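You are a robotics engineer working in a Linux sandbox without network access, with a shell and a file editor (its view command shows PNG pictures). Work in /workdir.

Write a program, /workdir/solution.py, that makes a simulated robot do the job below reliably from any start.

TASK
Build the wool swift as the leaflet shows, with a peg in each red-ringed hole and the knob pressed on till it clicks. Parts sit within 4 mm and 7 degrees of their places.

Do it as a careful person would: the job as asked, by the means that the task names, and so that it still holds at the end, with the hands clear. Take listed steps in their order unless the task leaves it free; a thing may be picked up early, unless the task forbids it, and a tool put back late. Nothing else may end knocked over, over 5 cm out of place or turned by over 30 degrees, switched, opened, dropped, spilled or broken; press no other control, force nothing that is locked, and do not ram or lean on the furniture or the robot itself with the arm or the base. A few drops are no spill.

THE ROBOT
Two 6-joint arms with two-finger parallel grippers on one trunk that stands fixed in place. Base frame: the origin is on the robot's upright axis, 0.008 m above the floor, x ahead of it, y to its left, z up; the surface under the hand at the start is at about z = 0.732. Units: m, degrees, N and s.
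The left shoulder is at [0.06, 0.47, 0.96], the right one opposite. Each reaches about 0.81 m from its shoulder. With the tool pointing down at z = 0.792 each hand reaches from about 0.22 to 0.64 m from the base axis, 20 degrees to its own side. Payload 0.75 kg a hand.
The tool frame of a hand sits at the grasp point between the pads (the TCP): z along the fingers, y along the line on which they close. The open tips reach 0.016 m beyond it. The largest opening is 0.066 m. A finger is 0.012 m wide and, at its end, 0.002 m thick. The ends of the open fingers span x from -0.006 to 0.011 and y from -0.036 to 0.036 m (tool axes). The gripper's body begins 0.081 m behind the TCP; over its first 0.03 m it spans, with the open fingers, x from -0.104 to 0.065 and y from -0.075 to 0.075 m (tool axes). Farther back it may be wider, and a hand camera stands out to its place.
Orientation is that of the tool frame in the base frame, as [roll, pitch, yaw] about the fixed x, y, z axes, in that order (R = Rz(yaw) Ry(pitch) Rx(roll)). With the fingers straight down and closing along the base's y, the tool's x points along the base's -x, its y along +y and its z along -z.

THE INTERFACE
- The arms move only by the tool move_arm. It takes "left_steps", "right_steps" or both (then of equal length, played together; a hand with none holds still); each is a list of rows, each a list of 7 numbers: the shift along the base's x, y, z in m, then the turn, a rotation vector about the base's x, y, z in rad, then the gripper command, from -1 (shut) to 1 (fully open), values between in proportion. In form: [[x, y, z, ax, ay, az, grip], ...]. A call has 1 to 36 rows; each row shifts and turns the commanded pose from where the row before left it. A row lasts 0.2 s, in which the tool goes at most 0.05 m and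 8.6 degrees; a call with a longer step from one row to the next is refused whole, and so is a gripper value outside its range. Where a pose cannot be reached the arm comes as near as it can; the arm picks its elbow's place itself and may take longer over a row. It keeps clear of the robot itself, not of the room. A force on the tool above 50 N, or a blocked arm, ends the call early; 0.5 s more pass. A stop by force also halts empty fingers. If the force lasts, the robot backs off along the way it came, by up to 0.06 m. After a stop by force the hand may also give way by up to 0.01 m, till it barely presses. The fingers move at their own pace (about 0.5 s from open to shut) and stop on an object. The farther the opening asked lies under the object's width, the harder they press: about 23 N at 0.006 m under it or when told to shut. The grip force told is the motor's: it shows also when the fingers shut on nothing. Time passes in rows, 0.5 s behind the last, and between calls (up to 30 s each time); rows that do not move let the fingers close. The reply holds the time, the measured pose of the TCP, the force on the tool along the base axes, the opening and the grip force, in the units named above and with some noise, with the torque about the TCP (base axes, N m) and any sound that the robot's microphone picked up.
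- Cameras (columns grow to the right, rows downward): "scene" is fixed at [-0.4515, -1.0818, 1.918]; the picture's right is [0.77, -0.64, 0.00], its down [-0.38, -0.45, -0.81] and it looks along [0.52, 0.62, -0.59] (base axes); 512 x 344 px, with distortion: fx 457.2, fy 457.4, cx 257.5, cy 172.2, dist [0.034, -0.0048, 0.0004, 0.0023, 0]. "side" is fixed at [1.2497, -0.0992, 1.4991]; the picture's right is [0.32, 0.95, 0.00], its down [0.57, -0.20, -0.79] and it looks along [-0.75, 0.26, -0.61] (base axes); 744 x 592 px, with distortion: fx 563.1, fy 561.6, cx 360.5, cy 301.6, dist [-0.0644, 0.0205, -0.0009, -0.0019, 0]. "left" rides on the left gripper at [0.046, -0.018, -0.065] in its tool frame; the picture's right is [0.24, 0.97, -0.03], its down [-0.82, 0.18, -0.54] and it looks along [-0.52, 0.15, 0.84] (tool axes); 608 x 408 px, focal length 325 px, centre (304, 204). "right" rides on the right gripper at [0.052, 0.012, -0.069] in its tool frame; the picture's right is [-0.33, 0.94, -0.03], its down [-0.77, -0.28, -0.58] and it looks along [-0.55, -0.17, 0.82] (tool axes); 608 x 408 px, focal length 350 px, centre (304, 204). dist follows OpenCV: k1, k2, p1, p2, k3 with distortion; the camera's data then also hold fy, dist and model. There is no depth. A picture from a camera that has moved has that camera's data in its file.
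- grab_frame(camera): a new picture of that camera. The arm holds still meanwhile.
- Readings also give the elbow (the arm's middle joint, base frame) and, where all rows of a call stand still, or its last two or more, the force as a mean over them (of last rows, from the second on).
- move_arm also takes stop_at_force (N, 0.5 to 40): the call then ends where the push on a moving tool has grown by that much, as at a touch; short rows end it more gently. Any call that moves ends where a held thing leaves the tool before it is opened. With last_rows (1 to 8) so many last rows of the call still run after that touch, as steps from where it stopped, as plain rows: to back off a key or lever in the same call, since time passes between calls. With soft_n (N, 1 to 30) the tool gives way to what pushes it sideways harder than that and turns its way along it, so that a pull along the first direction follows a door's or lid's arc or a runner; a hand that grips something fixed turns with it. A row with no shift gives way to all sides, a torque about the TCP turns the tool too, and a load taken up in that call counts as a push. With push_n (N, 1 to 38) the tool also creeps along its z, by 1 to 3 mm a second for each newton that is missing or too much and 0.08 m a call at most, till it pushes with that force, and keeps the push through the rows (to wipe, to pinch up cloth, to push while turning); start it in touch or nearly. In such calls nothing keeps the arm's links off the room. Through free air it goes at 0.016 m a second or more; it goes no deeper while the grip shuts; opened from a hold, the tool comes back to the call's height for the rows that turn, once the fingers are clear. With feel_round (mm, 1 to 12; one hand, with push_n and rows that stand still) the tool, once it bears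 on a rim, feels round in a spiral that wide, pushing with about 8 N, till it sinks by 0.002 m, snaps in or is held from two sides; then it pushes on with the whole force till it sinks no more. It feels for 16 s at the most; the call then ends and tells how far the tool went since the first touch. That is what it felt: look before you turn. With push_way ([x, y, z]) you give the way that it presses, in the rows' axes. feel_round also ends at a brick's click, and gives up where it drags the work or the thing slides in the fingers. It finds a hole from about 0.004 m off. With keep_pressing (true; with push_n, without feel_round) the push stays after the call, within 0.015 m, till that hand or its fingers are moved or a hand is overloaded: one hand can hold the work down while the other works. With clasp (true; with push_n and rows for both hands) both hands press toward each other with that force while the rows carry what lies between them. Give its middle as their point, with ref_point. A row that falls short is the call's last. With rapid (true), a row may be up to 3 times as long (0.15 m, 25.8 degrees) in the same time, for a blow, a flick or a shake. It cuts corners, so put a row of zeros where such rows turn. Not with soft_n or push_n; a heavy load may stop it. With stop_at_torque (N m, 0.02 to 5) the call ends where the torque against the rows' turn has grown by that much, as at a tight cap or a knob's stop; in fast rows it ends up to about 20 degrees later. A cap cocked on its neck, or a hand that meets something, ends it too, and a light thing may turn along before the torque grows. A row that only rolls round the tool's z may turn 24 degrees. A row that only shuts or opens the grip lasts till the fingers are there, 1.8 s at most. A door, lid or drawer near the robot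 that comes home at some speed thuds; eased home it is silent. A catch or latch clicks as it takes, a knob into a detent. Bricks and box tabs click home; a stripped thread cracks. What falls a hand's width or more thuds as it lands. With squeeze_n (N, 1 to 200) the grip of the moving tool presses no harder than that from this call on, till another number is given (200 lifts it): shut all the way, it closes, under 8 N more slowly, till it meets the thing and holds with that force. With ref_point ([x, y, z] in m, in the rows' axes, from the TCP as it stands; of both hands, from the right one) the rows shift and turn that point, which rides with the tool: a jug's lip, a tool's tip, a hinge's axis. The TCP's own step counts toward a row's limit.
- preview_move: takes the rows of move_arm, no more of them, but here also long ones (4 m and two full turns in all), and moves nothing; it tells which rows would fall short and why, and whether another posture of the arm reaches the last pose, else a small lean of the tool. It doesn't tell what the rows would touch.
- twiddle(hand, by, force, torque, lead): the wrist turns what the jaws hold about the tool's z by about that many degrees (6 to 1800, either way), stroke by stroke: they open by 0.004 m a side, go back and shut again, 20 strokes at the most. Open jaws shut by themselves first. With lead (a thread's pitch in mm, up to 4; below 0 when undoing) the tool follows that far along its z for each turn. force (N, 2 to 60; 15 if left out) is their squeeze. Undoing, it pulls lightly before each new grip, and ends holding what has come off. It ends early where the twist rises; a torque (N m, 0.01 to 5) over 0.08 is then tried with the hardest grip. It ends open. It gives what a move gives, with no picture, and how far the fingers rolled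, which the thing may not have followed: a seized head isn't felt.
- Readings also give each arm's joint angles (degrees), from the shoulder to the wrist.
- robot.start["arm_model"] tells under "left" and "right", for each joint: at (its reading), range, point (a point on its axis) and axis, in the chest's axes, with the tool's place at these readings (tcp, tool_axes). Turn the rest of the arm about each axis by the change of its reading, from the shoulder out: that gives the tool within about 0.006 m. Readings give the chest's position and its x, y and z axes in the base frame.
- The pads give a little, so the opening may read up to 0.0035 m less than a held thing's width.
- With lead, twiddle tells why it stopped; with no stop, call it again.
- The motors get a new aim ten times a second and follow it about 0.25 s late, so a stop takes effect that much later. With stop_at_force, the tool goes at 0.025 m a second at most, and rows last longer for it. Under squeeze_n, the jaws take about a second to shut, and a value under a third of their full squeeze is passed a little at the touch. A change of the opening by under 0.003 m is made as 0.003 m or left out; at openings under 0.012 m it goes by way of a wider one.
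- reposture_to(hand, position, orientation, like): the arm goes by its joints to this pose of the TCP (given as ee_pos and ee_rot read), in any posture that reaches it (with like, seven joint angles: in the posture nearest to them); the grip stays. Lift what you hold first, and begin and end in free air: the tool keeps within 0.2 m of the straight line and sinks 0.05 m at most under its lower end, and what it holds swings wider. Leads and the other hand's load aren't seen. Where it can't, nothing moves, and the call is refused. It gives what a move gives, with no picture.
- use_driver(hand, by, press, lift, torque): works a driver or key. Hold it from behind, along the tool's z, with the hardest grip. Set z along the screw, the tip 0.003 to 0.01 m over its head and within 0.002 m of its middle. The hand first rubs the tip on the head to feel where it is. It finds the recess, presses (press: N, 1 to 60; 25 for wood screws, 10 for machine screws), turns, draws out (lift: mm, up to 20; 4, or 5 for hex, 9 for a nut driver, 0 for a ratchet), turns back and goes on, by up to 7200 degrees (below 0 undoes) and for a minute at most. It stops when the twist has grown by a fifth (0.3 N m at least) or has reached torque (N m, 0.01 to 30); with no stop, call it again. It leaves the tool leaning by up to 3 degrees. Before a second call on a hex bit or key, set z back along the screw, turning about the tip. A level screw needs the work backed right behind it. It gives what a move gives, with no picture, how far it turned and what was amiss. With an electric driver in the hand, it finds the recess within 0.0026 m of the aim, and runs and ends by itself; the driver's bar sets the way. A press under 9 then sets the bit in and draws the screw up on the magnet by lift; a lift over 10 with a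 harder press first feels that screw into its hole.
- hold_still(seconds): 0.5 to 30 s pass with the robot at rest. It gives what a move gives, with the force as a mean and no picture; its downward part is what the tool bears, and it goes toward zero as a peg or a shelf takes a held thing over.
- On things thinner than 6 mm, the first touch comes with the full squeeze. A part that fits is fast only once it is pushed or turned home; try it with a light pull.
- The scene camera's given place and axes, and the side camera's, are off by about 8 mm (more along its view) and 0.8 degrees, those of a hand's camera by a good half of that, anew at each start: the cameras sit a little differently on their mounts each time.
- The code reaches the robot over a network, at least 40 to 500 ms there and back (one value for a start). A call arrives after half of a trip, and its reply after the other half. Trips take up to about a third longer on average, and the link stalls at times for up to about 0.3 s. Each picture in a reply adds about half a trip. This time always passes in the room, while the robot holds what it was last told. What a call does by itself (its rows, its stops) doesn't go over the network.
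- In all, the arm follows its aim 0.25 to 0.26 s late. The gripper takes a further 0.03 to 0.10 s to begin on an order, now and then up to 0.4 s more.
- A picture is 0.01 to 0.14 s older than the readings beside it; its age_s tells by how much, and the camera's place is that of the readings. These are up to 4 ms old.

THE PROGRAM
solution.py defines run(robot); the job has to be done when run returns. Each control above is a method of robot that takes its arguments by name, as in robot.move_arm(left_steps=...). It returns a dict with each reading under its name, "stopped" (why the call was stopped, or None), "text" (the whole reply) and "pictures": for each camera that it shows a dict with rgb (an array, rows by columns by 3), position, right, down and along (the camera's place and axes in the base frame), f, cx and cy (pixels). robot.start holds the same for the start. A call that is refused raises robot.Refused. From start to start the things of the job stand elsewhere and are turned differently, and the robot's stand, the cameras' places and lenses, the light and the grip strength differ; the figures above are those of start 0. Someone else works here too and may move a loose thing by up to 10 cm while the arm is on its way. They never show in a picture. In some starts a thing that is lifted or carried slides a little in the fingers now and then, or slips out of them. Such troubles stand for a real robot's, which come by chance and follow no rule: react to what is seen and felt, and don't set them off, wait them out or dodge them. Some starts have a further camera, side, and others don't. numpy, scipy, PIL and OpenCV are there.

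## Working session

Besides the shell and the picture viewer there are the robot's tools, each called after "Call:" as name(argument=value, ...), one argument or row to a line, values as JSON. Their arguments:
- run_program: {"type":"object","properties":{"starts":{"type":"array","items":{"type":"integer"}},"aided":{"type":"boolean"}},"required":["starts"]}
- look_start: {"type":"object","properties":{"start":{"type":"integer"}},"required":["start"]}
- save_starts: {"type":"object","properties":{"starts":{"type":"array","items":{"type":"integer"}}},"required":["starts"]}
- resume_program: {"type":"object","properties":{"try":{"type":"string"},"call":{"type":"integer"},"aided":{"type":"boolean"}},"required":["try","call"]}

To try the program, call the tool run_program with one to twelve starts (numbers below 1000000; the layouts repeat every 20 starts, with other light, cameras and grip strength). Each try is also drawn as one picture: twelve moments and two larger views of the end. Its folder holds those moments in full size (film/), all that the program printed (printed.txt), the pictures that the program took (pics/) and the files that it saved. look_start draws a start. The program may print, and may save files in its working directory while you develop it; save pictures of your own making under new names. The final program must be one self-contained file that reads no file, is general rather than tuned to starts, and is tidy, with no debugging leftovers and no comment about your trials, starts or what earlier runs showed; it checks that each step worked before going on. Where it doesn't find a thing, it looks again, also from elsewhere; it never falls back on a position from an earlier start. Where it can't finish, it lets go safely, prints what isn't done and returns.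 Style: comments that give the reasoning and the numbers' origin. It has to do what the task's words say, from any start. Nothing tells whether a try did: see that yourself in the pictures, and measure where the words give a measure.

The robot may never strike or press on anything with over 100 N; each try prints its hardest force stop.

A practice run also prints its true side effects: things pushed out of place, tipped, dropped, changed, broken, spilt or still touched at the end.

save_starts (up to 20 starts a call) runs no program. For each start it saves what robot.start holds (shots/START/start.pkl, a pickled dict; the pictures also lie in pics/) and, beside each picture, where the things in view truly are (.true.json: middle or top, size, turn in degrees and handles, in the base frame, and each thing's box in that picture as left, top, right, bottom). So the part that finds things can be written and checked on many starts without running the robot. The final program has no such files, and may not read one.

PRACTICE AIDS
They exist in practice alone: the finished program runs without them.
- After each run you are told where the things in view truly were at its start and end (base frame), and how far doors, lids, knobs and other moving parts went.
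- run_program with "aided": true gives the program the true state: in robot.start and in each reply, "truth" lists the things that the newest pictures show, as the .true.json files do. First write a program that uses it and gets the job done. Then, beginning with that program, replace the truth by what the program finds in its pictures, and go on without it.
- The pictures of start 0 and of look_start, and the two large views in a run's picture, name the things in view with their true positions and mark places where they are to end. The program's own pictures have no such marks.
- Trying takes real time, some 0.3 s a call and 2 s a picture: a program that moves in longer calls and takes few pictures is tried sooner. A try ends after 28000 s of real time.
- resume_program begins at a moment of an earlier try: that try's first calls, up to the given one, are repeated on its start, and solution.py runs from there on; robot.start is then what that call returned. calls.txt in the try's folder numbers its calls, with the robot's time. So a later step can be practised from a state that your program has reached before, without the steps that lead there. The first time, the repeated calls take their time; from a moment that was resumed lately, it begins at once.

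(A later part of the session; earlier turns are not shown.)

```bash
cd /workdir && cat src/65_hands.py
```

```text
# ---------------------------------------------------------------- picking up and putting down

LIFT = 35 * MM                           # clears the deepest hole that a part may stand in
HOVER = 16 * MM                          # how far over its first touch a held part is looked at
DROP = 5 * MM                            # how far over its hole a peg is let go
PLAYS = np.array([26, 18, 12, 7]) * MM   # how much wider than a part the fingers open; the more, the safer


class Seat:
    """Where a part is to go: its pose there, how far above that it first touches, and what it goes onto."""

    def __init__(self, frame, depth=0.0, bases=(), mouth=None):
        self.pose, self.depth, self.bases = frame, depth, bases
        self.slant = np.zeros(3) if mouth is None else (mouth - frame[:3, 3]) * [1, 1, 0] / depth

    def at(self, height):
        """The part's pose at this height on its way in."""
        return shifted(self.pose, height * UP + self.slant * np.clip(height, 0, self.depth))


class Handler(Bench):
    """Takes parts from where they lie to where they are wanted."""

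    @property
    def carrier(self):
        """The arm that holds a part, if any does."""
        return next((arm for arm in self.arms if arm.held), None)

    def track(self, base, views, spread=spreads(3, 1, 1, 3), guesses=()):
        """Corrects the pose of a part of the swift, and of all that moves with it; tells whether it is seen."""
        before = base.pose
        seen = self.refit(base, views, spread, guesses)
        for rider in base.riders:
            if rider.mounted and rider is not base:
                rider.pose = base.pose @ inverse(before) @ rider.pose
        return seen

    # ---- planning

    def hand_for(self, arm, part, frame, grip, rise=LIFT, openings=None):
        """The cost of the best way round to have a grip on a part at this pose, and its (tool pose, opening).

        The hand has to be able to back off along its fingers, and to rise so far with the part.
        """
        obstacles = self.bodies(part)

        def awkwardness(option):
            tool = option[0]
            return (arm.strain(part.withdrawn(tool, grip)) + arm.strain(shifted(tool, rise * UP))) / 4

        def crowding(option):
            tool, opening = option
            bodies = arm.bodies(arm.reach(tool), opening)
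            fingers, rest = skin_of(bodies[:2]), skin_of(bodies[2:])
            # A finger that brushes a loose neighbour only pushes it aside; anything more is out of the question.
            if clearance(fingers, self.fixtures + self.ground, MM) < 0.5 * MM:
                return np.inf
            backed_off = skin_of(arm.bodies(arm.reach(part.withdrawn(tool, grip)), opening)[2:])
            beside_fingers = clearance(fingers, obstacles, 0.02)
            beside_rest = clearance(np.r_[rest, backed_off], obstacles + self.ground, 0.03)
            if beside_fingers < -4 * MM or beside_rest < 3 * MM:
                return np.inf
            return 3 * np.exp(-beside_fingers / (4 * MM)) + 4 * np.exp(-beside_rest / (8 * MM))

        tools = part.equivalents(frame) @ grip
        from_above = (abs(tools[:, 2, 1]) < part.slant) & (tools[:, 2, 2] < -0.45)
        strains = [(arm.strain(tool), tool) for tool in tools[from_above]]
        return cheapest([(strain + 0.2 * rank ** 2, (tool, opening)) for strain, tool in strains
                         for rank, opening in enumerate(openings or part.girth + PLAYS)], awkwardness, crowding)

    def plan_grip(self, part, seat):
        """The best way to take a part to a seat, as (arm, grip, tool pose, opening); or None."""
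        least, best = np.inf, None
        for (cost, grip), arm in itertools.product(sorted(part.grips(), key=lambda pair: pair[0]), self.arms):
            if cost >= least:
                break
            taking, hand = self.hand_for(arm, part, part.pose, grip)
            if cost + taking < least:
                # Whatever went wrong with an earlier grip may do so again, so unlike ones are preferred.
                cost += sum(2 * np.exp(-norm(twist_between(hand[0], take) / np.repeat([0.02, 20 * DEG], 3)))
                            for take in part.takes)
                cost += taking + self.hand_for(arm, part, seat.pose, grip, seat.depth + HOVER)[0]
                if cost < least:
                    least, best = cost, (arm, grip, *hand)
        trace("plan", part.name, "cost", least)
        return best

    def holds_at(self, part, frame):
        """All the arms and grips that get at a part at this pose, with their costs."""
        options = [(cost + self.hand_for(arm, part, frame, grip)[0], (arm, grip))
                   for cost, grip in part.grips() for arm in self.arms]
        return [option for option in options if option[0] < np.inf]

    def free_places(self, part):
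        """Poses for a part on free felt, within easy reach of one hand or midway between both."""
        others = self.bodies(part)
        spots = [apply(self.board, [x, y, 0]) for x in np.linspace(-0.12, 0.12, 7) for y in np.linspace(-0.36, 0.36, 19)]
        rooms = np.array([clearance(spot[None] + 0.01 * UP, others, 0.15) for spot in spots])
        for handy in itertools.product((0.33, 0.45), (-0.33, -0.18, 0, 0.18, 0.33)):
            spot = spots[np.argmin(norm(np.array(spots)[:, :2] - handy) - 1.5 * rooms)]
            for turn, axes in itertools.product(range(0, 360, 30), part.attitudes()):
                frame = pose(spot, rot_z(turn * DEG)) @ resting(part.shape, axes, 0)
                if clearance(apply(frame, part.shape.skin), others, ROOM) >= ROOM:
                    yield frame

    def stopover(self, part, seat):
        """A free place on the felt where a part can be gripped anew, if no single grip takes it to its seat.

        The hand can turn a part by a quarter at a time, so one that is upside down is first laid on its side.
        """
        def leg(holds, frame):
            return cheapest(holds, lambda hold: self.hand_for(hold[0], part, frame, hold[1])[0])[0]

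        legs = [functools.partial(leg, self.holds_at(part, frame)) for frame in (part.pose, seat.pose)]
        _, frame = cheapest([(0, frame) for frame in self.free_places(part)], *legs)
        if frame is None:
            raise Setback(f"no grip takes the {part.name} to its seat")
        trace("stopover", part.name, frame[:3, 3], frame[:3, 2], _)
        return Seat(frame)

    # ---- picking up

    def pick_up(self, part, views, arm, grip, take, opening):
        """Grips a part that these views have shown, as planned, and lifts it."""
        def approach():
            self.park(arm.other)
            arm.opening = opening
            self.travel(arm, part.withdrawn(take, grip))

        def still_there():
            views.append(View(arm))
            return self.refit(part, views[-1:], spreads(1, 0.5, 0.5, 1)) and self.refit(part, views)

        def drift():
            return apply(part.pose, point) - apply(take, PAD)

        def give_up(reason):
            arm.glide(part.withdrawn(take, grip))
            raise Setback(reason)

        trace("grip", part.name, arm.name, "at", apply(grip, PAD) / MM, "lean", np.arctan2(grip[0, 2], -grip[2, 2]) / DEG, "play", (opening - part.girth) / MM, "take", arm.joints_for(take) / DEG)
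        part.takes.append(take)
        point = apply(inverse(part.pose) @ take, PAD)
        approach()
        # Someone may have moved it meanwhile. From straight above a pale peg may not show on the pale rack, though.
        if not still_there():
            if not self.recognise(part, views) or norm(drift()) > 3 * MM:
                raise Setback(f"the {part.name} has moved")
            approach()
        take = shifted(take, drift())
        arm.settle(part.withdrawn(take, grip), PAD, 1.5 * MM, 3 * MM, 4)
        arm.glide(take @ pose(-3 * MM * UP))
        arm.settle(take, PAD, 1.5 * MM, 2 * MM, 4)
        if not still_there():
            give_up(f"the {part.name} is not seen between the fingers")
        take = shifted(take, drift())
        arm.settle(take, PAD, 1.2 * MM, 1.5 * MM, 6)
        trace("take miss", arm.miss(take, PAD) / MM)
        if norm(arm.miss(take, PAD)) > 4 * MM:
            give_up(f"the fingers do not get round the {part.name}")
        arm.set_opening(0)
        trace("gap", arm.gap / MM, part.width / MM)
        if not arm.grips(part):
            arm.set_opening(opening)
            give_up(f"the fingers missed the {part.name}")
        arm.held, arm.hold = part, inverse(grip)
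        arm.glide(shifted(take, LIFT * UP), 6 * MM)   # slowly, out of the hole that it may stand in

    # ---- putting down

    def check_load(self, arm, seat, views):
        """Corrects how the part sits in the fingers and where its bases stand; tells whether the views show it."""
        part, pads = arm.held, arm.tool @ pose(PAD)
        # The pads fix the part sideways; it may slide between them and swivel about the line that they close on.
        spread = [4 * MM, 0.7 * MM, 5 * MM, DEG, 5 * DEG, DEG, 0]
        for x, swivel, z in itertools.product((0, -2, 2), repeat=3):
            guess = moved(pads, np.array([x, 0, z, 0, swivel, 0, 0]) * spread) @ pose(-PAD) @ arm.hold
            fit = Fit(part.shape, guess, pads, spread, views, self.bodies())
            trace("hold", part.name, (x, swivel, z), "support", fit.support, "state", fit.state * [4, .7, 5, 1, 5, 1, 0], "doubt", fit.doubt(np.zeros(3)) / MM, show=(views, part.shape, fit.pose))
            if fit.support > (PLAIN if x or swivel or z else SEEN) * part.contrast:
                if fit.doubt(np.zeros(3)) > 0.7 * MM:
                    break
                arm.hold = inverse(arm.tool) @ fit.pose
                return all([self.track(base, views) for base in seat.bases])
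        return False

    def inspect_load(self, arm, seat):
        """Checks the part over its seat, with the other hand as an onlooker."""
        part, down = arm.held, self.tool_for(arm, seat.pose)
        near = part.shape.skin[norm(part.shape.skin[:, :2]) < 0.06]
        points = np.concatenate([apply(frame, near) for frame in (arm.tool @ arm.hold, seat.pose)])
        swept = [(shape, tool @ inverse(arm.tool) @ frame) for shape, frame in arm.bodies(arm.joints, FULL_OPENING)
                 for tool in (down, part.withdrawn(down, inverse(arm.hold)))]
        views = [View(arm)]
        for _ in range(3):
            views.append(self.look(points, views, [arm.other], 0.2, swept))
            if self.check_load(arm, seat, views):
                return
        raise Setback(f"the {part.name} or its seat cannot be made out")

    @staticmethod
    def tool_for(arm, frame):
        """The tool pose nearest to the present one that has the held part at a pose, or at one that is as good."""
        turn = bearing((inverse(frame) @ arm.tool @ arm.hold)[:3, 1]) - np.pi / 2
        if isinstance(arm.held, Bar):
            turn -= wrap(turn, np.pi)
        return frame @ pose(axes=rot_z(turn)) @ inverse(arm.hold)

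    def carry(self, arm, seat):
        """Takes the held part to just above a seat; returns how far the fingers may open there."""
        _, hand = self.hand_for(arm, arm.held, seat.pose, inverse(arm.hold), seat.depth + HOVER)
        if hand is None:
            raise Setback(f"the {arm.held.name} cannot be put there as it is held")
        tool, opening = hand
        trace("put", arm.joints_for(tool) / DEG)
        self.park(arm.other)
        self.travel(arm, shifted(tool, (seat.depth + HOVER) * UP))
        if not arm.grips(arm.held):
            raise Setback(f"the {arm.held.name} has slipped")
        return opening

    def lower(self, arm, seat):
        """Lowers the held part into its seat, with a light push at most; tells whether it is well in."""
        turned = inverse(seat.pose) @ self.tool_for(arm, seat.pose)
        height = arm.sink(lambda over: seat.at(over) @ turned, arm.hold[:3, 3], seat.depth, 1.2 * MM, (0, 0, 2, 4, 6))
        arm.follow([arm.joints])   # takes the push off, or the hand would drop as it opens
        return height < max(3 * MM, seat.depth - 6 * MM)

    def let_go(self, arm, opening):
        part, here = arm.held, arm.tool
        part.pose, arm.held = here @ arm.hold, None
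        arm.set_opening(opening)
        arm.glide(part.withdrawn(here, inverse(arm.hold)))

    def lay_down(self, arm, place):
        """Puts the held part down where a millimetre does not matter."""
        opening = self.carry(arm, place)
        with contextlib.suppress(Setback):
            self.inspect_load(arm, place)
        self.lower(arm, place)
        self.let_go(arm, opening)

    def put_back(self, arm):
        """Returns the held part to where it was taken from, which may be a hole."""
        self.lay_down(arm, Seat(arm.held.pose, LIFT - HOVER))

    def recover(self):
        """After a setback: sees whether a hand still holds its part, and takes the hands out of the way."""
        arm = self.carrier
        if arm:
            arm.set_opening(0)
            if not arm.grips(arm.held):
                print(f"The {arm.held.name} slipped out of the fingers.")
                trace("DROPPED", arm.held.name)
                under = arm.tool @ arm.hold
                arm.held.pose, arm.held = shifted(under, (self.level - under[2, 3]) * UP), None
        for arm in self.arms:
            with contextlib.suppress(Unreachable):
                if arm.tool[2, 3] < self.level + 0.12:
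                    arm.glide(shifted(arm.tool, 0.05 * UP))
        for arm in self.arms:
            with contextlib.suppress(Unreachable):
                self.park(arm)
```

```bash
cd /workdir && cat src/00_head.py src/20_arm.py
```

```text
"""Builds the wool swift: foot, cross foot, spindle, bush, light arm, dark arm, knob, four pegs.

The readings of the arms are degrees off and the holes leave about a millimetre, so the program first
calibrates both arms and hand cameras on the grain of the board's felt. It then finds the parts by fitting
their shapes to the edges in the pictures. Each part is looked at again before it is gripped, in the fingers
over its seat, and after it is let go; a step that did not work is done again from wherever the part lies.

Units are metres and radians; poses are 4 x 4 matrices in the base frame.
"""
import contextlib
import functools
import itertools

import cv2
import numpy as np
from scipy.spatial import ConvexHull
from scipy.spatial.transform import Rotation

MM = 0.001
DEG = np.pi / 180
UP = np.array([0.0, 0.0, 1.0])


class Setback(Exception):
    """A step went wrong in a way that a fresh look and another try may mend."""


class Unreachable(Setback):
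    """A move was not begun, because there is no safe way to make it."""


# ---------------------------------------------------------------- geometry

def rot(vector):
    """Rotation matrix of a rotation vector."""
    return cv2.Rodrigues(np.asarray(vector, float))[0]


def rotvec(matrix):
    return Rotation.from_matrix(matrix).as_rotvec()


def rot_x(angle):
    return rot([angle, 0, 0])


def rot_y(angle):
    return rot([0, angle, 0])


def rot_z(angle):
    return rot([0, 0, angle])


def pose(position=(0, 0, 0), axes=None):
    result = np.eye(4)
    result[:3, 3] = position
    if axes is not None:
        result[:3, :3] = axes
    return result


def inverse(frame):
    return pose(-frame[:3, 3] @ frame[:3, :3], frame[:3, :3].T)


def apply(frame, points):
    return np.asarray(points) @ frame[:3, :3].T + frame[:3, 3]


def shifted(frame, shift):
    return pose(frame[:3, 3] + shift, frame[:3, :3])


def moved(frame, twist):
    """The frame shifted along and turned about its own axes."""
    return frame @ pose(twist[:3], rot(twist[3:6]))


def twist_between(start, end):
    """The twist for which moved(start, twist) is end."""
    step = inverse(start) @ end
    return np.r_[step[:3, 3], rotvec(step[:3, :3])]


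def norm(vectors):
    return np.sqrt(np.sum(np.square(vectors), axis=-1))


def unit(vectors):
    return vectors / np.maximum(norm(vectors), 1e-12)[..., None]


def bearing(vector):
    return np.arctan2(vector[1], vector[0])


def wrap(angle, period=2 * np.pi):
    return (angle + period / 2) % period - period / 2


def tilt_of(frame):
    return np.arccos(np.clip(frame[2, 2], -1, 1))


def blur(image, sigma):
    return cv2.GaussianBlur(image, (0, 0), sigma)


def vertex_offset(before, peak, after):
    """Where a parabola through three equally spaced values has its top, from the middle one."""
    return 0.5 * (before - after) / np.minimum(before + after - 2 * peak, -1e-9)


# ---------------------------------------------------------------- the arms

# Link lengths as robot.start["arm_model"] gives them; its third joint is a dummy.
JOINTS = [0, 1, 3, 4, 5, 6]
UPPER_ARM = np.array([0.05955, 0.0, 0.3])
FOREARM = 0.3
WRIST_TO_TCP = 0.1997
# The part of the joints' ranges that keeps off a straight elbow and a straight wrist, and the part that is easy.
USABLE = np.array([[-120, -70, 28, -130, 10, -172], [120, 70, 168, 130, 122, 172]]) * DEG
EASY = np.array([[-80, -30, 70, -40, 35, -90], [80, 52, 140, 40, 100, 90]]) * DEG
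FINGERS_DOWN = np.diag([-1.0, 1.0, -1.0])
STIFFNESS = np.array([100, 230, 340, 75, 100, 10])   # of the joints in N m a radian, measured by pressing
FULL_OPENING = 0.066
MAX_ROWS = 36


def eased(rows, gentleness):
    """The shares of a way that are done after each of at least so many rows, starting and ending slowly."""
    share = np.linspace(0, 1, int(np.ceil(rows - 0.01)) + 1)[1:]
    return share - gentleness * np.sin(2 * np.pi * share) / (2 * np.pi)


class Arm:
    """One arm: its kinematics, its calibration, and moves that make up for sag and friction."""

    def __init__(self, robot, name):
        self.robot, self.name = robot, name
        self.side = 1 if name == "left" else -1
        self.shoulder = np.array([0.06, 0.47 * self.side, 0.96])
        self.other = None                # the other arm
        self.trim = np.zeros(6)          # what the command needs beyond the model of sag and friction
        self.heading = np.zeros(6)       # which way each joint was last driven
        self.opening = FULL_OPENING
        self.held = None                 # the part in the fingers,
        self.hold = None                 # and its pose in the tool frame
        self.clicks = 0                  # how many were heard while this arm moved
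        self.read(robot.start)
        self.mount = inverse(self.read_pose) @ told_camera_pose(robot.start["pictures"][name])
        self.set_errors(np.zeros(17))
        self.aim = self.joints.copy()
        self.command = self.forward(self.joints + self.lead(self.joints))

    def set_errors(self, errors):
        """Takes on a calibration: six joint zeros, the camera's twist on its mount, the base's shift and tilt."""
        self.errors, self.zero_error = errors, errors[:6]
        self.camera = moved(self.mount, errors[6:12])
        self.base = moved(pose(self.shoulder), np.r_[errors[12:], 0]) @ pose(-self.shoulder)

    def read(self, reply):
        self.reply = reply
        axes = Rotation.from_euler("xyz", reply[self.name + "_ee_rot"], degrees=True).as_matrix()
        self.read_pose = pose(reply[self.name + "_ee_pos"], axes)
        # The pose is read ten times finer than the joint angles.
        joints = self.solve(self.read_pose)
        self.joints = np.array(reply[self.name + "_joint angles"])[JOINTS] * DEG if joints is None else joints
        self.gap = reply[self.name + "_finger_gap"]

    def links(self, joints):
        """Elbow, wrist and tool pose for these joint angles. The left arm's rolling joints are mirrored."""
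        swing, shoulder, elbow, roll, pitch, spin = joints
        upper = rot_z(-self.side * swing) @ rot_y(shoulder)
        fore = upper @ rot_y(elbow)
        axes = fore @ rot_z(-self.side * roll) @ rot_y(pitch) @ rot_z(-self.side * spin)
        elbow_at = self.shoulder + upper @ UPPER_ARM
        wrist_at = elbow_at + fore[:, 2] * FOREARM
        return elbow_at, wrist_at, pose(wrist_at + axes[:, 2] * WRIST_TO_TCP, axes)

    def forward(self, joints):
        return self.links(joints)[2]

    def solve(self, tool):
        """Joint angles for a tool pose (elbow up, wrist bent down), or None if it is out of reach."""
        wrist = tool[:3, 3] - tool[:3, 2] * WRIST_TO_TCP - self.shoulder
        distance, upper = norm(wrist), norm(UPPER_ARM)
        if not 0.1 < distance < upper + FOREARM:
            return None
        crank = np.arctan2(UPPER_ARM[0], UPPER_ARM[2])
        bend = np.arccos((distance ** 2 - upper ** 2 - FOREARM ** 2) / (2 * upper * FOREARM))
        shoulder = (np.arctan2(norm(wrist[:2]), wrist[2]) - crank
                    - np.arctan2(FOREARM * np.sin(bend), upper + FOREARM * np.cos(bend)))
        swing = bearing(wrist)
        rest = (rot_z(swing) @ rot_y(shoulder + bend + crank)).T @ tool[:3, :3]
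        roll, spin = np.arctan2(rest[1, 2], rest[0, 2]), np.arctan2(rest[2, 1], -rest[2, 0])
        return np.array([-self.side * swing, shoulder, bend + crank, -self.side * roll, tilt_of(rest),
                         -self.side * spin])

    def tool_at(self, joints):
        """The true pose of the tool when the joints read these angles."""
        return self.base @ self.forward(joints + self.zero_error)

    @property
    def tool(self):
        return self.tool_at(self.joints)

    def joints_for(self, tool):
        """What the joints read with the tool at a true pose, or None if that is beyond their usable ranges."""
        joints = self.solve(inverse(self.base) @ tool)
        if joints is None:
            return None
        joints -= self.zero_error
        return joints if np.all((joints > USABLE[0]) & (joints < USABLE[1])) else None

    def reach(self, tool):
        joints = self.joints_for(tool)
        if joints is None:
            raise Unreachable(f"the {self.name} arm cannot reach there")
        return joints

    def strain(self, tool):
        """How awkward a tool pose is: 0 if easy, infinite if it leaves a joint no room for corrections."""
        joints = self.joints_for(tool)
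        if joints is None:
            return np.inf
        excess = np.maximum(((joints - EASY) / (USABLE - EASY)).max(0), 0)
        return excess @ excess if excess.max() < 0.85 else np.inf

    def bodies(self, joints, opening):
        """Both fingers, the hand and the forearm."""
        elbow, wrist, tool = self.links(joints + self.zero_error)
        tool = self.base @ tool
        finger = pose([0, opening / 2, 0])
        forearm = rot_z(bearing(wrist - self.shoulder)) @ rot_y(joints[1] + joints[2])
        return [(FINGER, tool @ finger), (FINGER, tool @ np.diag([1, -1, 1, 1]) @ finger), (HAND, tool),
                (FOREARM_SHAPE, pose(elbow, forearm))]

    def laden(self, joints):
        """The arm's bodies with what it holds."""
        load = [(self.held.shape, self.tool_at(joints) @ self.hold)] if self.held else []
        return self.bodies(joints, max(self.gap, self.opening)) + load

    def lead(self, joints):
        """How far the command has to lie beyond the joint angles that the arm is to come to rest at.

        Measured on this robot: gravity pulls shoulder, elbow and wrist below their command. Friction leaves the
        heavy joints a dead band on either side, which at the shoulder grows with the reach (2.3 degrees at 0.55 m).
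        """
        reach = norm(self.forward(joints)[:2, 3] - self.shoulder[:2])
        band = np.clip(3.0 * (reach - 0.22), 0.2, 1.1)
        sag = np.array([0, 0.2 - band, -0.42, 0, -0.35, 0])
        return (sag + self.heading * np.array([0.08, band, 0.15, 0, 0, 0.1])) * DEG

    def row_to(self, joints, wind_up=0.0):
        """The rows that take the command to where the joints read these angles, and by the wind-up beyond."""
        step = joints - self.aim
        self.heading = np.clip(self.heading + step / (0.12 * DEG), -1, 1)
        self.aim = joints
        target = self.forward(joints + self.lead(joints) + self.trim + wind_up)
        twist = np.r_[target[:3, 3] - self.command[:3, 3], rotvec(target[:3, :3] @ self.command[:3, :3].T)]
        self.command = target
        count = int(max(norm(twist[:3]) / 0.048, norm(twist[3:]) / (8.3 * DEG))) + 1
        return [twist / count] * count

    def play(self, rows):
        grip = 2 * self.opening / FULL_OPENING - 1
        for first in range(0, len(rows), MAX_ROWS):
            steps = [[*map(float, row), float(grip)] for row in rows[first:first + MAX_ROWS]]
            self.read(self.robot.move_arm(**{self.name + "_steps": steps}))
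            self.clicks += any(sound in str(self.reply.get("heard")) for sound in ("click", "snap"))
            if self.reply["stopped"] or "out of reach" in self.reply["text"]:
                self.restart()
                raise Setback(f"the {self.name} arm did not get there: {self.reply['stopped'] or 'out of reach'}")

    def restart(self):
        """After a stop the robot goes on from where the arm stands."""
        self.aim, self.command = self.joints.copy(), self.read_pose.copy()
        self.trim, self.heading = np.zeros(6), np.zeros(6)

    def follow(self, *ways):
        """Goes along ways of joint angles, one set to a row. The arm lags by a row, so it waits at the corners."""
        rows = []
        for way in filter(len, ways):
            rows += [row for joints in way for row in self.row_to(joints)] + [np.zeros(6)]
        self.play(rows)

    def move(self, *ways):
        """Follows longer ways through free air, and learns how the robot's command drifts from the one kept here."""
        self.trim = np.zeros(6)
        self.follow(*ways)
        aimed = self.forward(self.aim)
        self.command = moved(self.command, 0.3 * twist_between(aimed, self.read_pose))
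        trace("   move miss", (self.read_pose - aimed)[:3, 3] / MM)

    def line(self, start, end, step=0.02):
        """The straight way between two true tool poses, slow near its ends, or None if it leaves the reach."""
        twist = twist_between(start, end)
        shares = eased(max(norm(twist[:3]) / step, norm(twist[3:]) / (6 * DEG)), 0.7)
        way = [self.joints_for(moved(start, twist * share)) for share in shares]
        return None if any(joints is None for joints in way) else way

    def swing(self, start, end, step=0.035):
        """The way between two sets of joint angles when all joints turn evenly."""
        tools = [self.forward(joints) for joints in np.linspace(start, end, 7)]
        twists = np.array([twist_between(a, b) for a, b in zip(tools, tools[1:])])
        shares = eased(6 * max(norm(twists[:, :3]).max() / step, norm(twists[:, 3:]).max() / (6.5 * DEG)), 0.25)
        return [start + (end - start) * share for share in shares]

    def glide(self, goal, step=0.012):
        way = self.line(self.tool_at(self.aim), goal, step)
        if way is None:
            raise Unreachable(f"the {self.name} arm cannot reach there")
        self.follow(way)

    def miss(self, goal, point):
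        """From where a point of the tool frame is to where it would be with the tool at the goal."""
        return apply(goal, point) - apply(self.tool, point)

    def nudge(self, goal, point, push=0, fine=False):
        """One correcting move that brings a point of the tool frame to where the goal pose has it.

        After any move the light joints come to rest some 0.2 degrees off by chance, so not all six coordinates
        can be met. What counts is the point's place in plan; its height and the tool's turn count less.
        A fine move does without the shoulder, and slackens its command so that it does not creep.
        For a push (N) straight down, each joint is wound up by its share of it: merely aiming lower would drag
        the work outward, since the joints are unequally stiff.
        """
        def error(tool):
            return np.r_[apply(goal, point) - apply(tool, point), rotvec(goal[:3, :3] @ tool[:3, :3].T)]

        now = error(self.tool)
        slope = np.array([now - error(self.tool_at(self.joints + d)) for d in 1e-4 * np.eye(6)]).T / 1e-4
        if fine:
            slope[:, 1] = self.heading[1] = 0
        weighted = slope.T / np.array([0.3 * MM, 0.3 * MM, 0.6 * MM, 0.8 * DEG, 0.8 * DEG, 0.8 * DEG]) ** 2
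        cure = np.linalg.solve(weighted @ slope + np.eye(6) / DEG ** 2, weighted)
        # What the last move left undone is partly chance and partly a lasting error: learn a third of it,
        # but not the height that the work holds the tool at.
        undone = np.clip(self.aim - self.joints, -DEG, DEG)
        self.trim += (undone - cure[:, 2] * (slope[2] @ undone) if push else undone) / 3
        self.trim = np.clip(self.trim, -1.5 * DEG, 1.5 * DEG)   # or a blocked hand would press ever harder
        self.aim = self.joints.copy()
        self.play(self.row_to(self.joints + cure @ now, -push * slope[2] / STIFFNESS))

    def settle(self, goal, point, within, height_within=1.5 * MM, tries=10, fine=False):
        """Nudges the tool till the point is at its place."""
        for _ in range(tries):
            miss = self.miss(goal, point)
            if norm(miss[:2]) < within and abs(miss[2]) < height_within:
                break
            self.nudge(goal, point, fine=fine and norm(miss) < 5 * MM)

    def sink(self, way, point, top, bottom, pushes):
        """Lowers the tool in short steps along a way, which gives its pose by a height; returns the last height.

        It is lined up over the top, where it may first touch. It ends at the bottom, at a click, or when each of
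        the pushes (N) in turn has failed to get it on.
        """
        def height():
            return -self.miss(way(0), point)[2]

        self.glide(way(top + 6 * MM))
        self.settle(way(top + 3.5 * MM), point, 0.7 * MM)
        trim, clicks, stalls = self.trim.copy(), self.clicks, 0
        for _ in range(50):
            before = height()
            if before < bottom or stalls == len(pushes) or self.clicks > clicks:
                break
            push = pushes[stalls]
            self.nudge(way(before if push else max(before - 3 * MM, bottom - 1.5 * MM)), point, push)
            trace("   sink", push, height() / MM, self.miss(way(height()), point)[:2] / MM, self.reply[self.name + "_contact_force"])
            stalls = stalls + 1 if before - height() < (1.5 if push else 0.6) * MM else 0
            if not stalls and height() > bottom + 3 * MM:
                self.settle(way(height()), point, 1.3 * MM, tries=2)
        self.trim = trim
        return height()

    def set_opening(self, opening):
        """Moves the fingers alone; they may take 0.5 s to begin and as long again to get there."""
        self.opening = float(np.clip(opening, 0, FULL_OPENING))
        self.play([np.zeros(6)] * 4)

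    def grips(self, part):
        """Whether the shut fingers stand as far apart as the part is wide; the pads give by up to 3.5 mm."""
        return -4.5 * MM < self.gap - part.width < 3 * MM
```

```bash
cd /workdir && cat src/60_bench.py src/50_part.py
```

```text
# ---------------------------------------------------------------- the bench: what is where, and getting about

# Poses for the first look round, varied so that every joint's error shows. The TCP's x, its y to the arm's own
# side, its height over the table, then the lean outward, the lean sideways and the spin in degrees.
SURVEY = [(0.33, 0.30, 0.30, -20, 0, 0), (0.24, 0.33, 0.22, -15, 10, 60), (0.42, 0.35, 0.26, -25, -10, 80),
          (0.50, 0.33, 0.22, -15, 0, 10), (0.52, 0.28, 0.26, 5, 10, -70), (0.40, 0.24, 0.20, -15, -12, -50),
          (0.27, 0.16, 0.24, -15, 0, 30), (0.42, 0.12, 0.27, 0, 12, 70), (0.33, 0.03, 0.22, -5, 0, 10),
          (0.38, -0.03, 0.17, 25, 0, 45), (0.44, 0.02, 0.19, 25, -10, -40), (0.46, 0.06, 0.18, 20, 5, 110),
          (0.36, 0.02, 0.17, 10, 10, -85), (0.45, 0.05, 0.18, 30, 0, 0)]
REST = (0.32, 0.38, 0.24, -5, 0, 0)
# Where parts may lie, from the board's middle: up to the table's near edge and its ends, and a little beyond the board.
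WORK_AREA = box((-0.19, -0.58, 0), (0.29, 0.58, 0))
TABLE_HEIGHT = 0.75   # roughly, as described; the felt's own height comes from the calibration
ROOM = 0.02           # kept from all things on the way: the arm was found to stray by 4 mm, and 16 at the most
SEEN, PLAIN = 0.22, 0.36   # supports from which a fit is believed, and beyond doubt; wrong ones get about 0.1


def survey_pose(arm, x, y, height, lean, side_lean, spin):
    place = np.array([x, y * arm.side, TABLE_HEIGHT + height])
    axes = rot_z(bearing(place - arm.shoulder)) @ rot_y(-lean * DEG) @ rot_x(arm.side * side_lean * DEG)
    return pose(place, axes @ rot_z(arm.side * spin * DEG) @ FINGERS_DOWN)


def cheapest(options, *further_costs):
    """The cheapest of (cost, option) pairs. Further costs are slow, so they are asked only where they can matter."""
    least, best = np.inf, None
    for cost, option in sorted(options, key=lambda pair: pair[0]):
        for further_cost in further_costs:
            cost += further_cost(option) if cost < least else 0
        if cost < least:
            least, best = cost, option
    return least, best


def spreads(shift, rise, roll, turn):
    """What a Fit lets a resting part do, from mm and degrees."""
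    return [shift * MM, shift * MM, rise * MM, roll * DEG, min(roll, turn) * DEG, turn * DEG, 0]


class Bench:
    """The robot's knowledge of the board and the parts, and its ways of looking and moving among them."""

    def __init__(self, robot):
        self.arms = left, right = Arm(robot, "left"), Arm(robot, "right")
        left.other, right.other = right, left
        self.parts = []
        self.level = TABLE_HEIGHT                # of the felt
        self.board, self.scale = None, 1.0
        self.ground, self.fixtures, self.clutter = [], [(PLATFORM, np.eye(4))], []

    # ---- moving

    def bodies(self, without=None):
        """All that stands on the ground."""
        absent = [without] + [arm.held for arm in self.arms]
        return self.fixtures + [part.body for part in self.parts if part.pose is not None and part not in absent]

    def route(self, arm, goal, other_joints):
        """The ways that take the tool to a pose: straight out into free air, across, and straight in; or None."""
        obstacles, other_arm = self.bodies() + self.ground, arm.other.laden(other_joints)

        def room(joints):
            points = skin_of(arm.laden(joints))
            return min(clearance(points, obstacles, 2 * ROOM), clearance(points, other_arm, 2 * ROOM) - 0.01)

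        def exits(start):
            tool, cramped = arm.tool_at(start), room(start)
            if cramped > ROOM:
                yield 0, [start]
            home = unit(survey_pose(arm, *REST)[:3, 3] - tool[:3, 3])
            for toll, direction in ((1, UP), (1.3, -tool[:3, 2]), (1.5, unit(UP + home)), (1.7, home)):
                for distance in (0.02, 0.04, 0.07, 0.11, 0.17):
                    way = arm.line(tool, shifted(tool, distance * direction))
                    rooms = [room(joints) for joints in way[-4:]] if way else [-np.inf]
                    if min(rooms) < min(cramped - 2 * MM, ROOM):
                        break
                    if rooms[-1] > ROOM:
                        yield toll * distance, [start, *way]

        def blocked(ends):
            across = arm.swing(ends[0][-1], ends[1][-1], 0.02)
            return 0 if all(room(joints) > 0.9 * ROOM for joints in across[2::4] + across) else np.inf

        ends = [arm.aim], [arm.reach(goal)]
        if room(arm.aim) < ROOM or blocked(ends):
            pairs = itertools.product(exits(arm.aim), exits(arm.reach(goal)))
            _, ends = cheapest([(a + b, (out, back)) for (a, out), (b, back) in pairs], blocked)
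        return ends and (ends[0][1:], arm.swing(ends[0][-1], ends[1][-1]), ends[1][-2::-1])

    def travel(self, arm, goal, has_priority=True):
        """Takes the tool to a pose. If need be, the other arm is parked first, and then this one on its way."""
        ways = self.route(arm, goal, arm.other.joints)
        for each in (arm.other, arm):
            if ways is None and has_priority:
                self.park(each, has_priority=False)
                ways = self.route(arm, goal, arm.other.joints)
        if ways is None:
            raise Unreachable(f"the {arm.name} arm has no free way")
        arm.move(*ways)

    def park(self, arm, has_priority=True):
        rest = survey_pose(arm, *REST)
        if norm(arm.miss(rest, PAD)) > 0.04:
            self.travel(arm, rest, has_priority)

    # ---- looking

    def look(self, points, earlier=(), arms=None, distance=0.16, keep_off=()):
        """A new view of some points, from another side than the earlier views and with little in the way."""
        centre = points.mean(0)
        points = points[::len(points) // 60 + 1]
        sights = [unit(centre - view.eye) for view in earlier]
        options = []
        for arm in arms or [arm for arm in self.arms if not arm.held]:
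            camera, radial = arm.camera, bearing(centre - arm.shoulder)
            for turn, lean, side_lean in itertools.product(range(-90, 91, 30), range(-20, 56, 15), range(-40, 41, 20)):
                axes = rot_z(radial + turn * DEG) @ rot_y(-lean * DEG) @ rot_x(side_lean * DEG) @ FINGERS_DOWN
                # The fingers fill the picture's lower corners, so aim with its middle or its upper half.
                for row, farther in itertools.product((-0.35, -0.05), (1, 1.25, 1.6)):
                    sight = axes @ camera[:3, :3] @ unit(np.array([0, row, 1]))
                    tool = pose(centre - sight * distance * farther - axes @ camera[:3, 3], axes)
                    sameness = sum(np.exp((sight @ other - 1) / 0.2) for other in sights)
                    options.append((arm.strain(tool) + 3 * sameness + 2 * farther + (sight[2] + 0.7) ** 2 * 4
                                    + norm(arm.miss(tool, PAD)), (arm, tool)))

        def hindrance(option):
            arm, tool = option
            own = arm.bodies(arm.joints_for(tool), FULL_OPENING)
            busy = arm.other.bodies(arm.other.joints, arm.other.gap) if arm.other.held else []
            load = arm.other.laden(arm.other.joints) if busy else []
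            skin = skin_of(own)
            if clearance(skin, self.bodies() + self.ground + self.clutter + load + list(keep_off), 0.033) < 0.033:
                return np.inf
            eye = tool @ arm.camera
            local = apply(inverse(eye), points)
            outside = np.any(abs(local[:, :2]) > local[:, 2:] * [0.8, 0.55], 1)
            return 4 * np.mean(outside | hidden_by(own[:2] + busy + self.fixtures[:1], points, eye[:3, 3], 2 * MM))

        def cut_off(option):
            other = option[0].other
            stance = other.joints if other.held else other.reach(survey_pose(other, *REST))
            return np.inf if self.route(*option, stance) is None else 0

        _, choice = cheapest(sorted(options, key=lambda pair: pair[0])[:500], hindrance, cut_off)
        if choice is None:
            raise Unreachable("there is no place to look from")
        arm, tool = choice
        self.travel(arm, tool)
        if arm.opening < FULL_OPENING:
            arm.set_opening(FULL_OPENING)
        return View(arm)

    def look_at(self, part, earlier=(), arms=None):
        distance = 0.14 + 0.25 * norm(part.shape.high - part.shape.low)
        return self.look(apply(part.pose, part.shape.skin), earlier, arms, distance)

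    def fit(self, part, guess, views, spread):
        heading = guess[:3, 0] if tilt_of(guess) < 45 * DEG or isinstance(part, Bar) else guess[:3, 2]
        pivot = pose(apply(guess, part.shape.middle), rot_z(bearing(heading)))
        loads = [arm.laden(arm.joints)[-1] for arm in self.arms if arm.held]
        return Fit(part.shape, guess, pivot, spread, views, self.bodies(part) + loads)

    def refit(self, part, views, spread=spreads(4, 2, 3, 3), guesses=()):
        """Corrects a part's pose by these views; tells whether they show it near its supposed pose or a guess."""
        fit = best_of(self.fit(part, guess, views, spread) for guess in guesses or [part.pose])
        trace("refit", part.name, "support", fit.support, "moved", (apply(fit.pose, part.shape.middle) - part.middle) / MM, "tilt", tilt_of(fit.pose) / DEG, "doubt", fit.doubt(part.shape.middle) / MM, show=(views, part.shape, fit.pose))
        seen = fit.support > SEEN * part.contrast
        if seen:
            part.pose = fit.pose
        return seen

    def colour_of(self, shape, frame, views, others):
        """The colour of what the views show at a shape's upper half."""
        points = apply(frame, shape.middle + 0.7 * (shape.skin - shape.middle))
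        points = points[points[:, 2] >= np.percentile(points[:, 2], 65)]
        seen = [(view, points[view.shows(points, others)]) for view in views]
        colours = [sample(view.rgb, view.project(spots)[None])[0] for view, spots in seen if len(spots)]
        return np.median(np.concatenate(colours), 0) if colours else np.zeros(3)

    # ---- finding

    def find(self, parts, search, levels):
        """Gives poses to as many of some like parts as a search shows at these levels; tells whether to all."""
        part, fits, searches = parts[0], [], [search]
        if part.holders:   # a search of its own round them, where bolder edges elsewhere do not crowd it out
            searches.append(Search(search.views, np.concatenate([apply(at, 0.08 * spokes(8)) for at in part.holders])))
        for askew, enough in ((False, PLAIN), (True, SEEN)):
            for each in parts:
                each.pose = None
            guesses = [guess for each, level in itertools.product(searches, levels)
                       for guess in part.candidates(each, level, len(parts) + 5, askew)]
            for guess in guesses + ([] if askew else part.holders):
                if self.is_vacant(part, guess, 0.5):
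                    fit = self.fit(part, guess, search.views, spreads(3, 3, 6, 2 if isinstance(part, Bar) else 6))
                    trace("   candidate", part.name, guess[:3, 3].round(3), "support", fit.support, "tilt", tilt_of(fit.pose) / DEG, self.colour_of(part.shape, fit.pose, search.views, self.bodies()), self.is_likely(part, fit)) if fit.support > 0.15 else 0
                    if fit.support > SEEN * part.contrast and self.is_likely(part, fit):
                        fits.append(fit)
            for each in parts:
                best = best_of(fit for fit in fits if self.is_vacant(each, fit.pose, 0.12))
                if best and best.support > enough * part.contrast:
                    each.pose = best.pose
                    trace("found", each.name, each.middle.round(3), "support", best.support, "tilt", tilt_of(each.pose) / DEG)
            if parts[-1].pose is not None:
                return True
        return False

    def is_vacant(self, part, frame, share):
        """Whether no more than a share of the part would be inside other parts at this pose."""
        points = apply(frame, part.shape.middle + 0.8 * (part.shape.skin - part.shape.middle))
        inside = [shape.contains(apply(inverse(at), points)) for shape, at in self.bodies(part)[len(self.fixtures):]]
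        return not inside or np.any(inside, 0).mean() <= share

    def is_likely(self, part, fit):
        """Whether a fit has the part's colour, and is not sunk into the ground."""
        return (clearance(apply(fit.pose, part.shape.skin), self.ground, MM) > -3.5 * MM
                and part.may_look(self.colour_of(part.shape, fit.pose, fit.views, self.bodies())))

    def recognise(self, part, views):
        """Adds two close views of where a part is thought to be; tells whether they show it."""
        try:
            views.append(self.look_at(part, views[-1:]))
            views.append(self.look_at(part, views[-1:], [views[-1].arm]))
        except Unreachable:
            return False
        turning = 3 if isinstance(part, Bar) else 6
        return self.refit(part, views[-2:], spreads(4, 2, turning, turning), part.lookalikes())

    def locate(self, part):
        """Returns two close views of a part. If it is gone, it is sought round about there, then all over the table."""
        views, last = [], part.pose
        if last is not None and self.recognise(part, views):
            return views
        # It may lie on the table, on the felt, or on any bar.
        tops = [each.pose[2, 3] + each.height for each in self.parts if isinstance(each, Bar) and each.mounted]
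        levels = [self.level, self.table, *np.unique(np.rint(np.array([self.level + 0.021, *tops]) / LAYER)) * LAYER]
        everywhere = [apply(self.board, [x, y, 0]) for x, ys in ((-0.09, (-0.46, 0.46)), (0.12, (0.46, -0.46)))
                      for y in np.linspace(*ys, 7)]
        likely = part.holders[:1] if last is None else [last]
        for spots in [[*frame[:2, 3], self.level] + 0.07 * spokes(5) for frame in likely] + [everywhere]:
            for spot in spots:
                with contextlib.suppress(Unreachable):
                    views.append(self.look(spot + 0.08 * spokes(12), views[-2:], distance=0.25))
            for _ in range(2):   # the close views of a false find rule it out the second time
                if not self.find([part], Search(list(views), apply(self.board, WORK_AREA)), levels):
                    break
                if self.recognise(part, views):
                    return views[-2:]
            part.pose = last
        raise Setback(f"the {part.name} is nowhere to be seen")

    @property
    def table(self):
        return self.level - BOARD[2] * self.scale * MM

    def survey(self):
        """Looks round with both hands, calibrates them, finds the board, and returns the views."""
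        def visit(arm, *where):
            arm.move(arm.swing(arm.aim, arm.solve(survey_pose(arm, *where))))

        for arm in self.arms:
            visit(arm, *SURVEY[0])
        views = []
        for ahead in (0.0, 0.05):
            for arm in self.arms:
                for x, *rest in SURVEY:
                    visit(arm, x + ahead, *rest)
                    views.append(View(arm))
                visit(arm, *REST)
            self.level, doubt = calibrate(self.arms, views, TABLE_HEIGHT)
            trace("level", self.level, "doubt", doubt / MM)
            if doubt < 0.5 * MM:
                self.find_board(views)
                self.furnish()
                return views
        raise Setback("the arms could not be calibrated on the felt")

    def find_board(self, views):
        """The board's pose and the kit's scale: roughly from where the green ends, then by the edges."""
        def green_within(image, size):
            rows, columns = 2 * np.rint(size / 6).astype(int) + 1
            return cv2.boxFilter(image, -1, (columns, rows), normalize=False, borderType=cv2.BORDER_CONSTANT)

        grid = level_grid(*WORKSPACE, 3 * MM, self.level)
        green, seen = np.sum([[view.from_above(image, grid) * (norm(grid - view.eye) < 0.6)
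                               for image in (view.felt() * view.unscreened, view.unscreened)] for view in views], 0)
        share, middle = np.minimum(green / (seen + 1), 0.5), grid.mean((0, 1))
        options = []
        for turn in np.arange(-20, 21) * DEG:
            turned = (grid - middle) @ rot_z(turn).T + middle
            upright = sample(share, (turned - grid[0, 0])[..., 1::-1] / (3 * MM))
            for scale in np.arange(0.86, 1.1, 0.01):
                felt = (BOARD[:2] - 2 * BOARD_RIM) * scale
                inner, exact, outer = [green_within(upright, felt + border) for border in (-30, 0, 30)]
                score = (exact - inner) - (outer - exact)
                options.append((-score.max(), (pose(turned.reshape(-1, 3)[score.argmax()], rot_z(turn)), scale)))
        self.board, self.scale = cheapest(options)[1]
        for shifts in (np.arange(-4, 5) * 0.015, [0]):   # an arm of the swift may cover one end of the felt
            shape, guesses = board_shape(self.scale), [self.board @ pose([0, shift, 0]) for shift in shifts]
            fit = best_of(Fit(shape, guess, guess, [6 * MM, 8 * MM, 0, 0, 0, DEG, 0.015], views) for guess in guesses)
            trace("board", fit.pose[:3, 3], bearing(fit.pose[:3, 0]) / DEG, self.scale * fit.growth, "support", fit.support, fit.state)
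            self.board, self.scale = fit.pose, self.scale * fit.growth
        if fit.support < SEEN:
            raise Setback("the board is not to be seen")

    def furnish(self):
        """Sets up what the hands have to keep clear of round the board."""
        half, thickness = BOARD[:2] / 2, BOARD[2]
        slabs = [box((*-half, -thickness), (*half, 0)), box((-400, -900, -50), (900, 900, -thickness))]
        self.ground = [(Shape(slabs, scale=self.scale, spacing=500), self.board)]
        shelf = box((60, 595, -100), (900, 900, 900))   # it stands at the table's left end
        self.fixtures += [(board_shape(self.scale), self.board), (Shape([shelf], spacing=500), self.board)]
        # What lies beyond the board is not the kit's and is not looked into: looks keep well above it.
        beyond = box((half[0] + 30, -900, 0), (900, 900, 120))
        self.clutter = [(Shape([beyond], scale=self.scale, spacing=500), self.board)]


# ---------------------------------------------------------------- the kit

PAD = np.array([2.5, 0, 7]) * MM   # the middle of the fingers' pads in the tool frame
TURNS = np.array([pose(axes=rot_z(turn * DEG)) for turn in range(0, 360, 15)])


def grip_at(point, lean, bite=0.0):
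    """The tool's pose in a part's frame: pads at a point or a bite short of it, leaning about the part's y."""
    return pose(point, rot_y(-lean) @ FINGERS_DOWN) @ pose(-PAD - bite * UP)


def resting(shape, axes, level):
    """The pose at which a shape, turned like this, rests on a level with its middle over the origin."""
    lowest = (shape.corners @ axes[2]).min()
    return pose([*-axes[:2] @ shape.middle, level - lowest], axes)


class Part:
    """A part of the kit. Its frame has z up as it sits in the swift, from the middle of its underside."""

    contrast = 1.0   # how plainly its edges show, against wood's

    def __init__(self, name, shape, width):
        self.name, self.shape = name, shape
        self.width = width                   # between the fingers
        self.girth, self.height = 2 * shape.high[1], shape.high[2]
        self.pose = None
        self.holders = []                    # the poses at which the board has a holder for it
        self.riders = []                     # the parts that move with it once they are mounted
        self.mounted = False
        self.tries = 0                       # at mounting it
        self.takes = []                      # the tool poses that it has been reached for with

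    @property
    def body(self):
        return self.shape, self.pose

    @property
    def middle(self):
        return apply(self.pose, self.shape.middle)

    def lookalikes(self):
        """The poses that only a close look tells from its supposed one."""
        return [self.pose]

    def withdrawn(self, tool, grip):
        """A tool pose moved back along the fingers till their tips are 24 mm clear of the part."""
        points = apply(inverse(grip), self.shape.skin)
        between = points[abs(points[:, 0] - PAD[0]) < 0.026]
        return tool @ pose((between[:, 2].min() - 0.04) * UP)


class Bar(Part):
    """A foot or an arm."""

    slant = 0.6   # the sine of how far from level the fingers may close on it

    def __init__(self, name, size, notch_up, scale, holes=()):
        self.make_shape = functools.partial(bar_shape, size, notch_up, scale, holes)
        super().__init__(name, self.make_shape(), size[1] * scale * MM)

    def equivalents(self, frame):
        """The frames that put it at the very same place."""
        return frame @ TURNS[::len(TURNS) // 2]

    def attitudes(self):
        """How it may be laid down on the way to its seat."""
        return [np.eye(3)]

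    def grips(self):
        """Costs and grips: as near the middle as the crossing bar lets the fingers be."""
        for beside, side, lean in itertools.product((16, 26, 45), (-1, 1), range(-40, 41, 10)):
            point = [side * (self.width / 2 + beside * MM), 0, self.height / 2 + 4 * MM]
            yield (beside / 30) ** 2 + (lean / 45) ** 2, grip_at(point, lean * DEG)

    def candidates(self, search, level, count, askew):
        """Likely poses on a level: flat, or askew, as when one side rests on the board's edge."""
        turns = np.arange(0, np.pi, 4.5 * MM / self.shape.high[0])
        return [frame for roll in ((-26, -13, 13, 26) if askew else (0,))
                for frame in search.lying(self.shape, resting(self.shape, rot_x(roll * DEG), level), turns, count)]

    def may_look(self, colour):
        """Wood is warm in colour or burnt out to white, never green."""
        red, green, blue = colour
        return red > 0.97 * green and red > blue


class Round(Part):
    """A part from the lathe, with the heights in mm at which it may be gripped, the best first."""

    slant = 0.2
    profile, grip_heights, bores = [], [], ()

    def __init__(self, name, scale):
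        self.radii, self.heights = np.transpose(self.profile) * scale * MM
        shape = turned_shape(self.profile, scale, self.bores)
        super().__init__(name, shape, 2 * self.radius_at(self.grip_heights[0] * MM))

    def radius_at(self, height):
        return np.interp(height, self.heights, self.radii)

    def equivalents(self, frame):
        level = bearing(frame[2, :2])   # the turn that makes y level
        return frame @ pose(axes=rot_z(level)) @ TURNS

    def attitudes(self):
        return [np.eye(3), rot_y(np.pi / 2)]

    def grips(self):
        """Costs and grips. A little lean shows the part's tip to the camera; tight spots take the fingertips."""
        leans = range(-60, 61, 5) if tilt_of(self.pose) < 30 * DEG else range(-180, 180, 5)
        for (rank, height), bite, lean in itertools.product(enumerate(self.grip_heights), (0, 5.5, 8.5), leans):
            cost = 0.2 * rank + 0.2 * bite + min(((lean - 15) / 45) ** 2, 3)
            yield cost, grip_at(height * MM * UP, lean * DEG, bite * MM)

    def candidates(self, search, level, count, askew):
        """Likely poses on a level: upright, by its top or its sides, or askew, which is on its side."""
        if askew:
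            turns = np.arange(0, 2 * np.pi, 6 * MM / self.height)
            return search.lying(self.shape, resting(self.shape, rot_y(np.pi / 2), level), turns, count)
        ribs = [(self.radius_at(z), z) for z in self.height * np.array([0.38, 0.5, 0.62, 0.78, 0.92])]
        return (search.lying(self.shape, pose(level * UP), [0], count)
                + search.standing(pose(level * UP), ribs[:5 if self.height > 2 * self.width else 3], count))


class Spindle(Round):
    profile, grip_heights = SPINDLE, [44]
    contrast = 0.75   # it mirrors the felt

    def may_look(self, colour):
        return min(colour) > 0.6 * max(colour) and 45 < min(colour) < 215


class Bush(Round):
    profile, grip_heights, bores = BUSH, [13.5, 8], (CENTRE_HOLE, CENTRE_HOLE)

    def may_look(self, colour):
        return min(colour) > 0.6 * max(colour)


class Knob(Round):
    profile, grip_heights, bores = KNOB, [14, 9], (KNOB_HOLE,)

    def may_look(self, colour):
        """Red, or pink where it shines."""
        red, green, blue = colour
        return red > 1.12 * green and abs(green - blue) < 0.5 * (red - green)

    def lookalikes(self):
        """From afar it is a red ball, whether it stands, lies on its side or rests on its dome."""
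        return [pose(self.middle, rot_z(turn * DEG) @ rot_y(tilt * DEG)) @ pose(-self.shape.middle)
                for tilt, step in ((0, 360), (90, 20), (125, 30), (155, 60), (180, 360)) for turn in range(0, 360, step)]


class Peg(Round):
    profile, grip_heights = PEG, [50, 62, 74]

    def may_look(self, colour):
        red, green, blue = colour
        return red > 1.1 * blue and 0.58 * red < green < 1.03 * red
```

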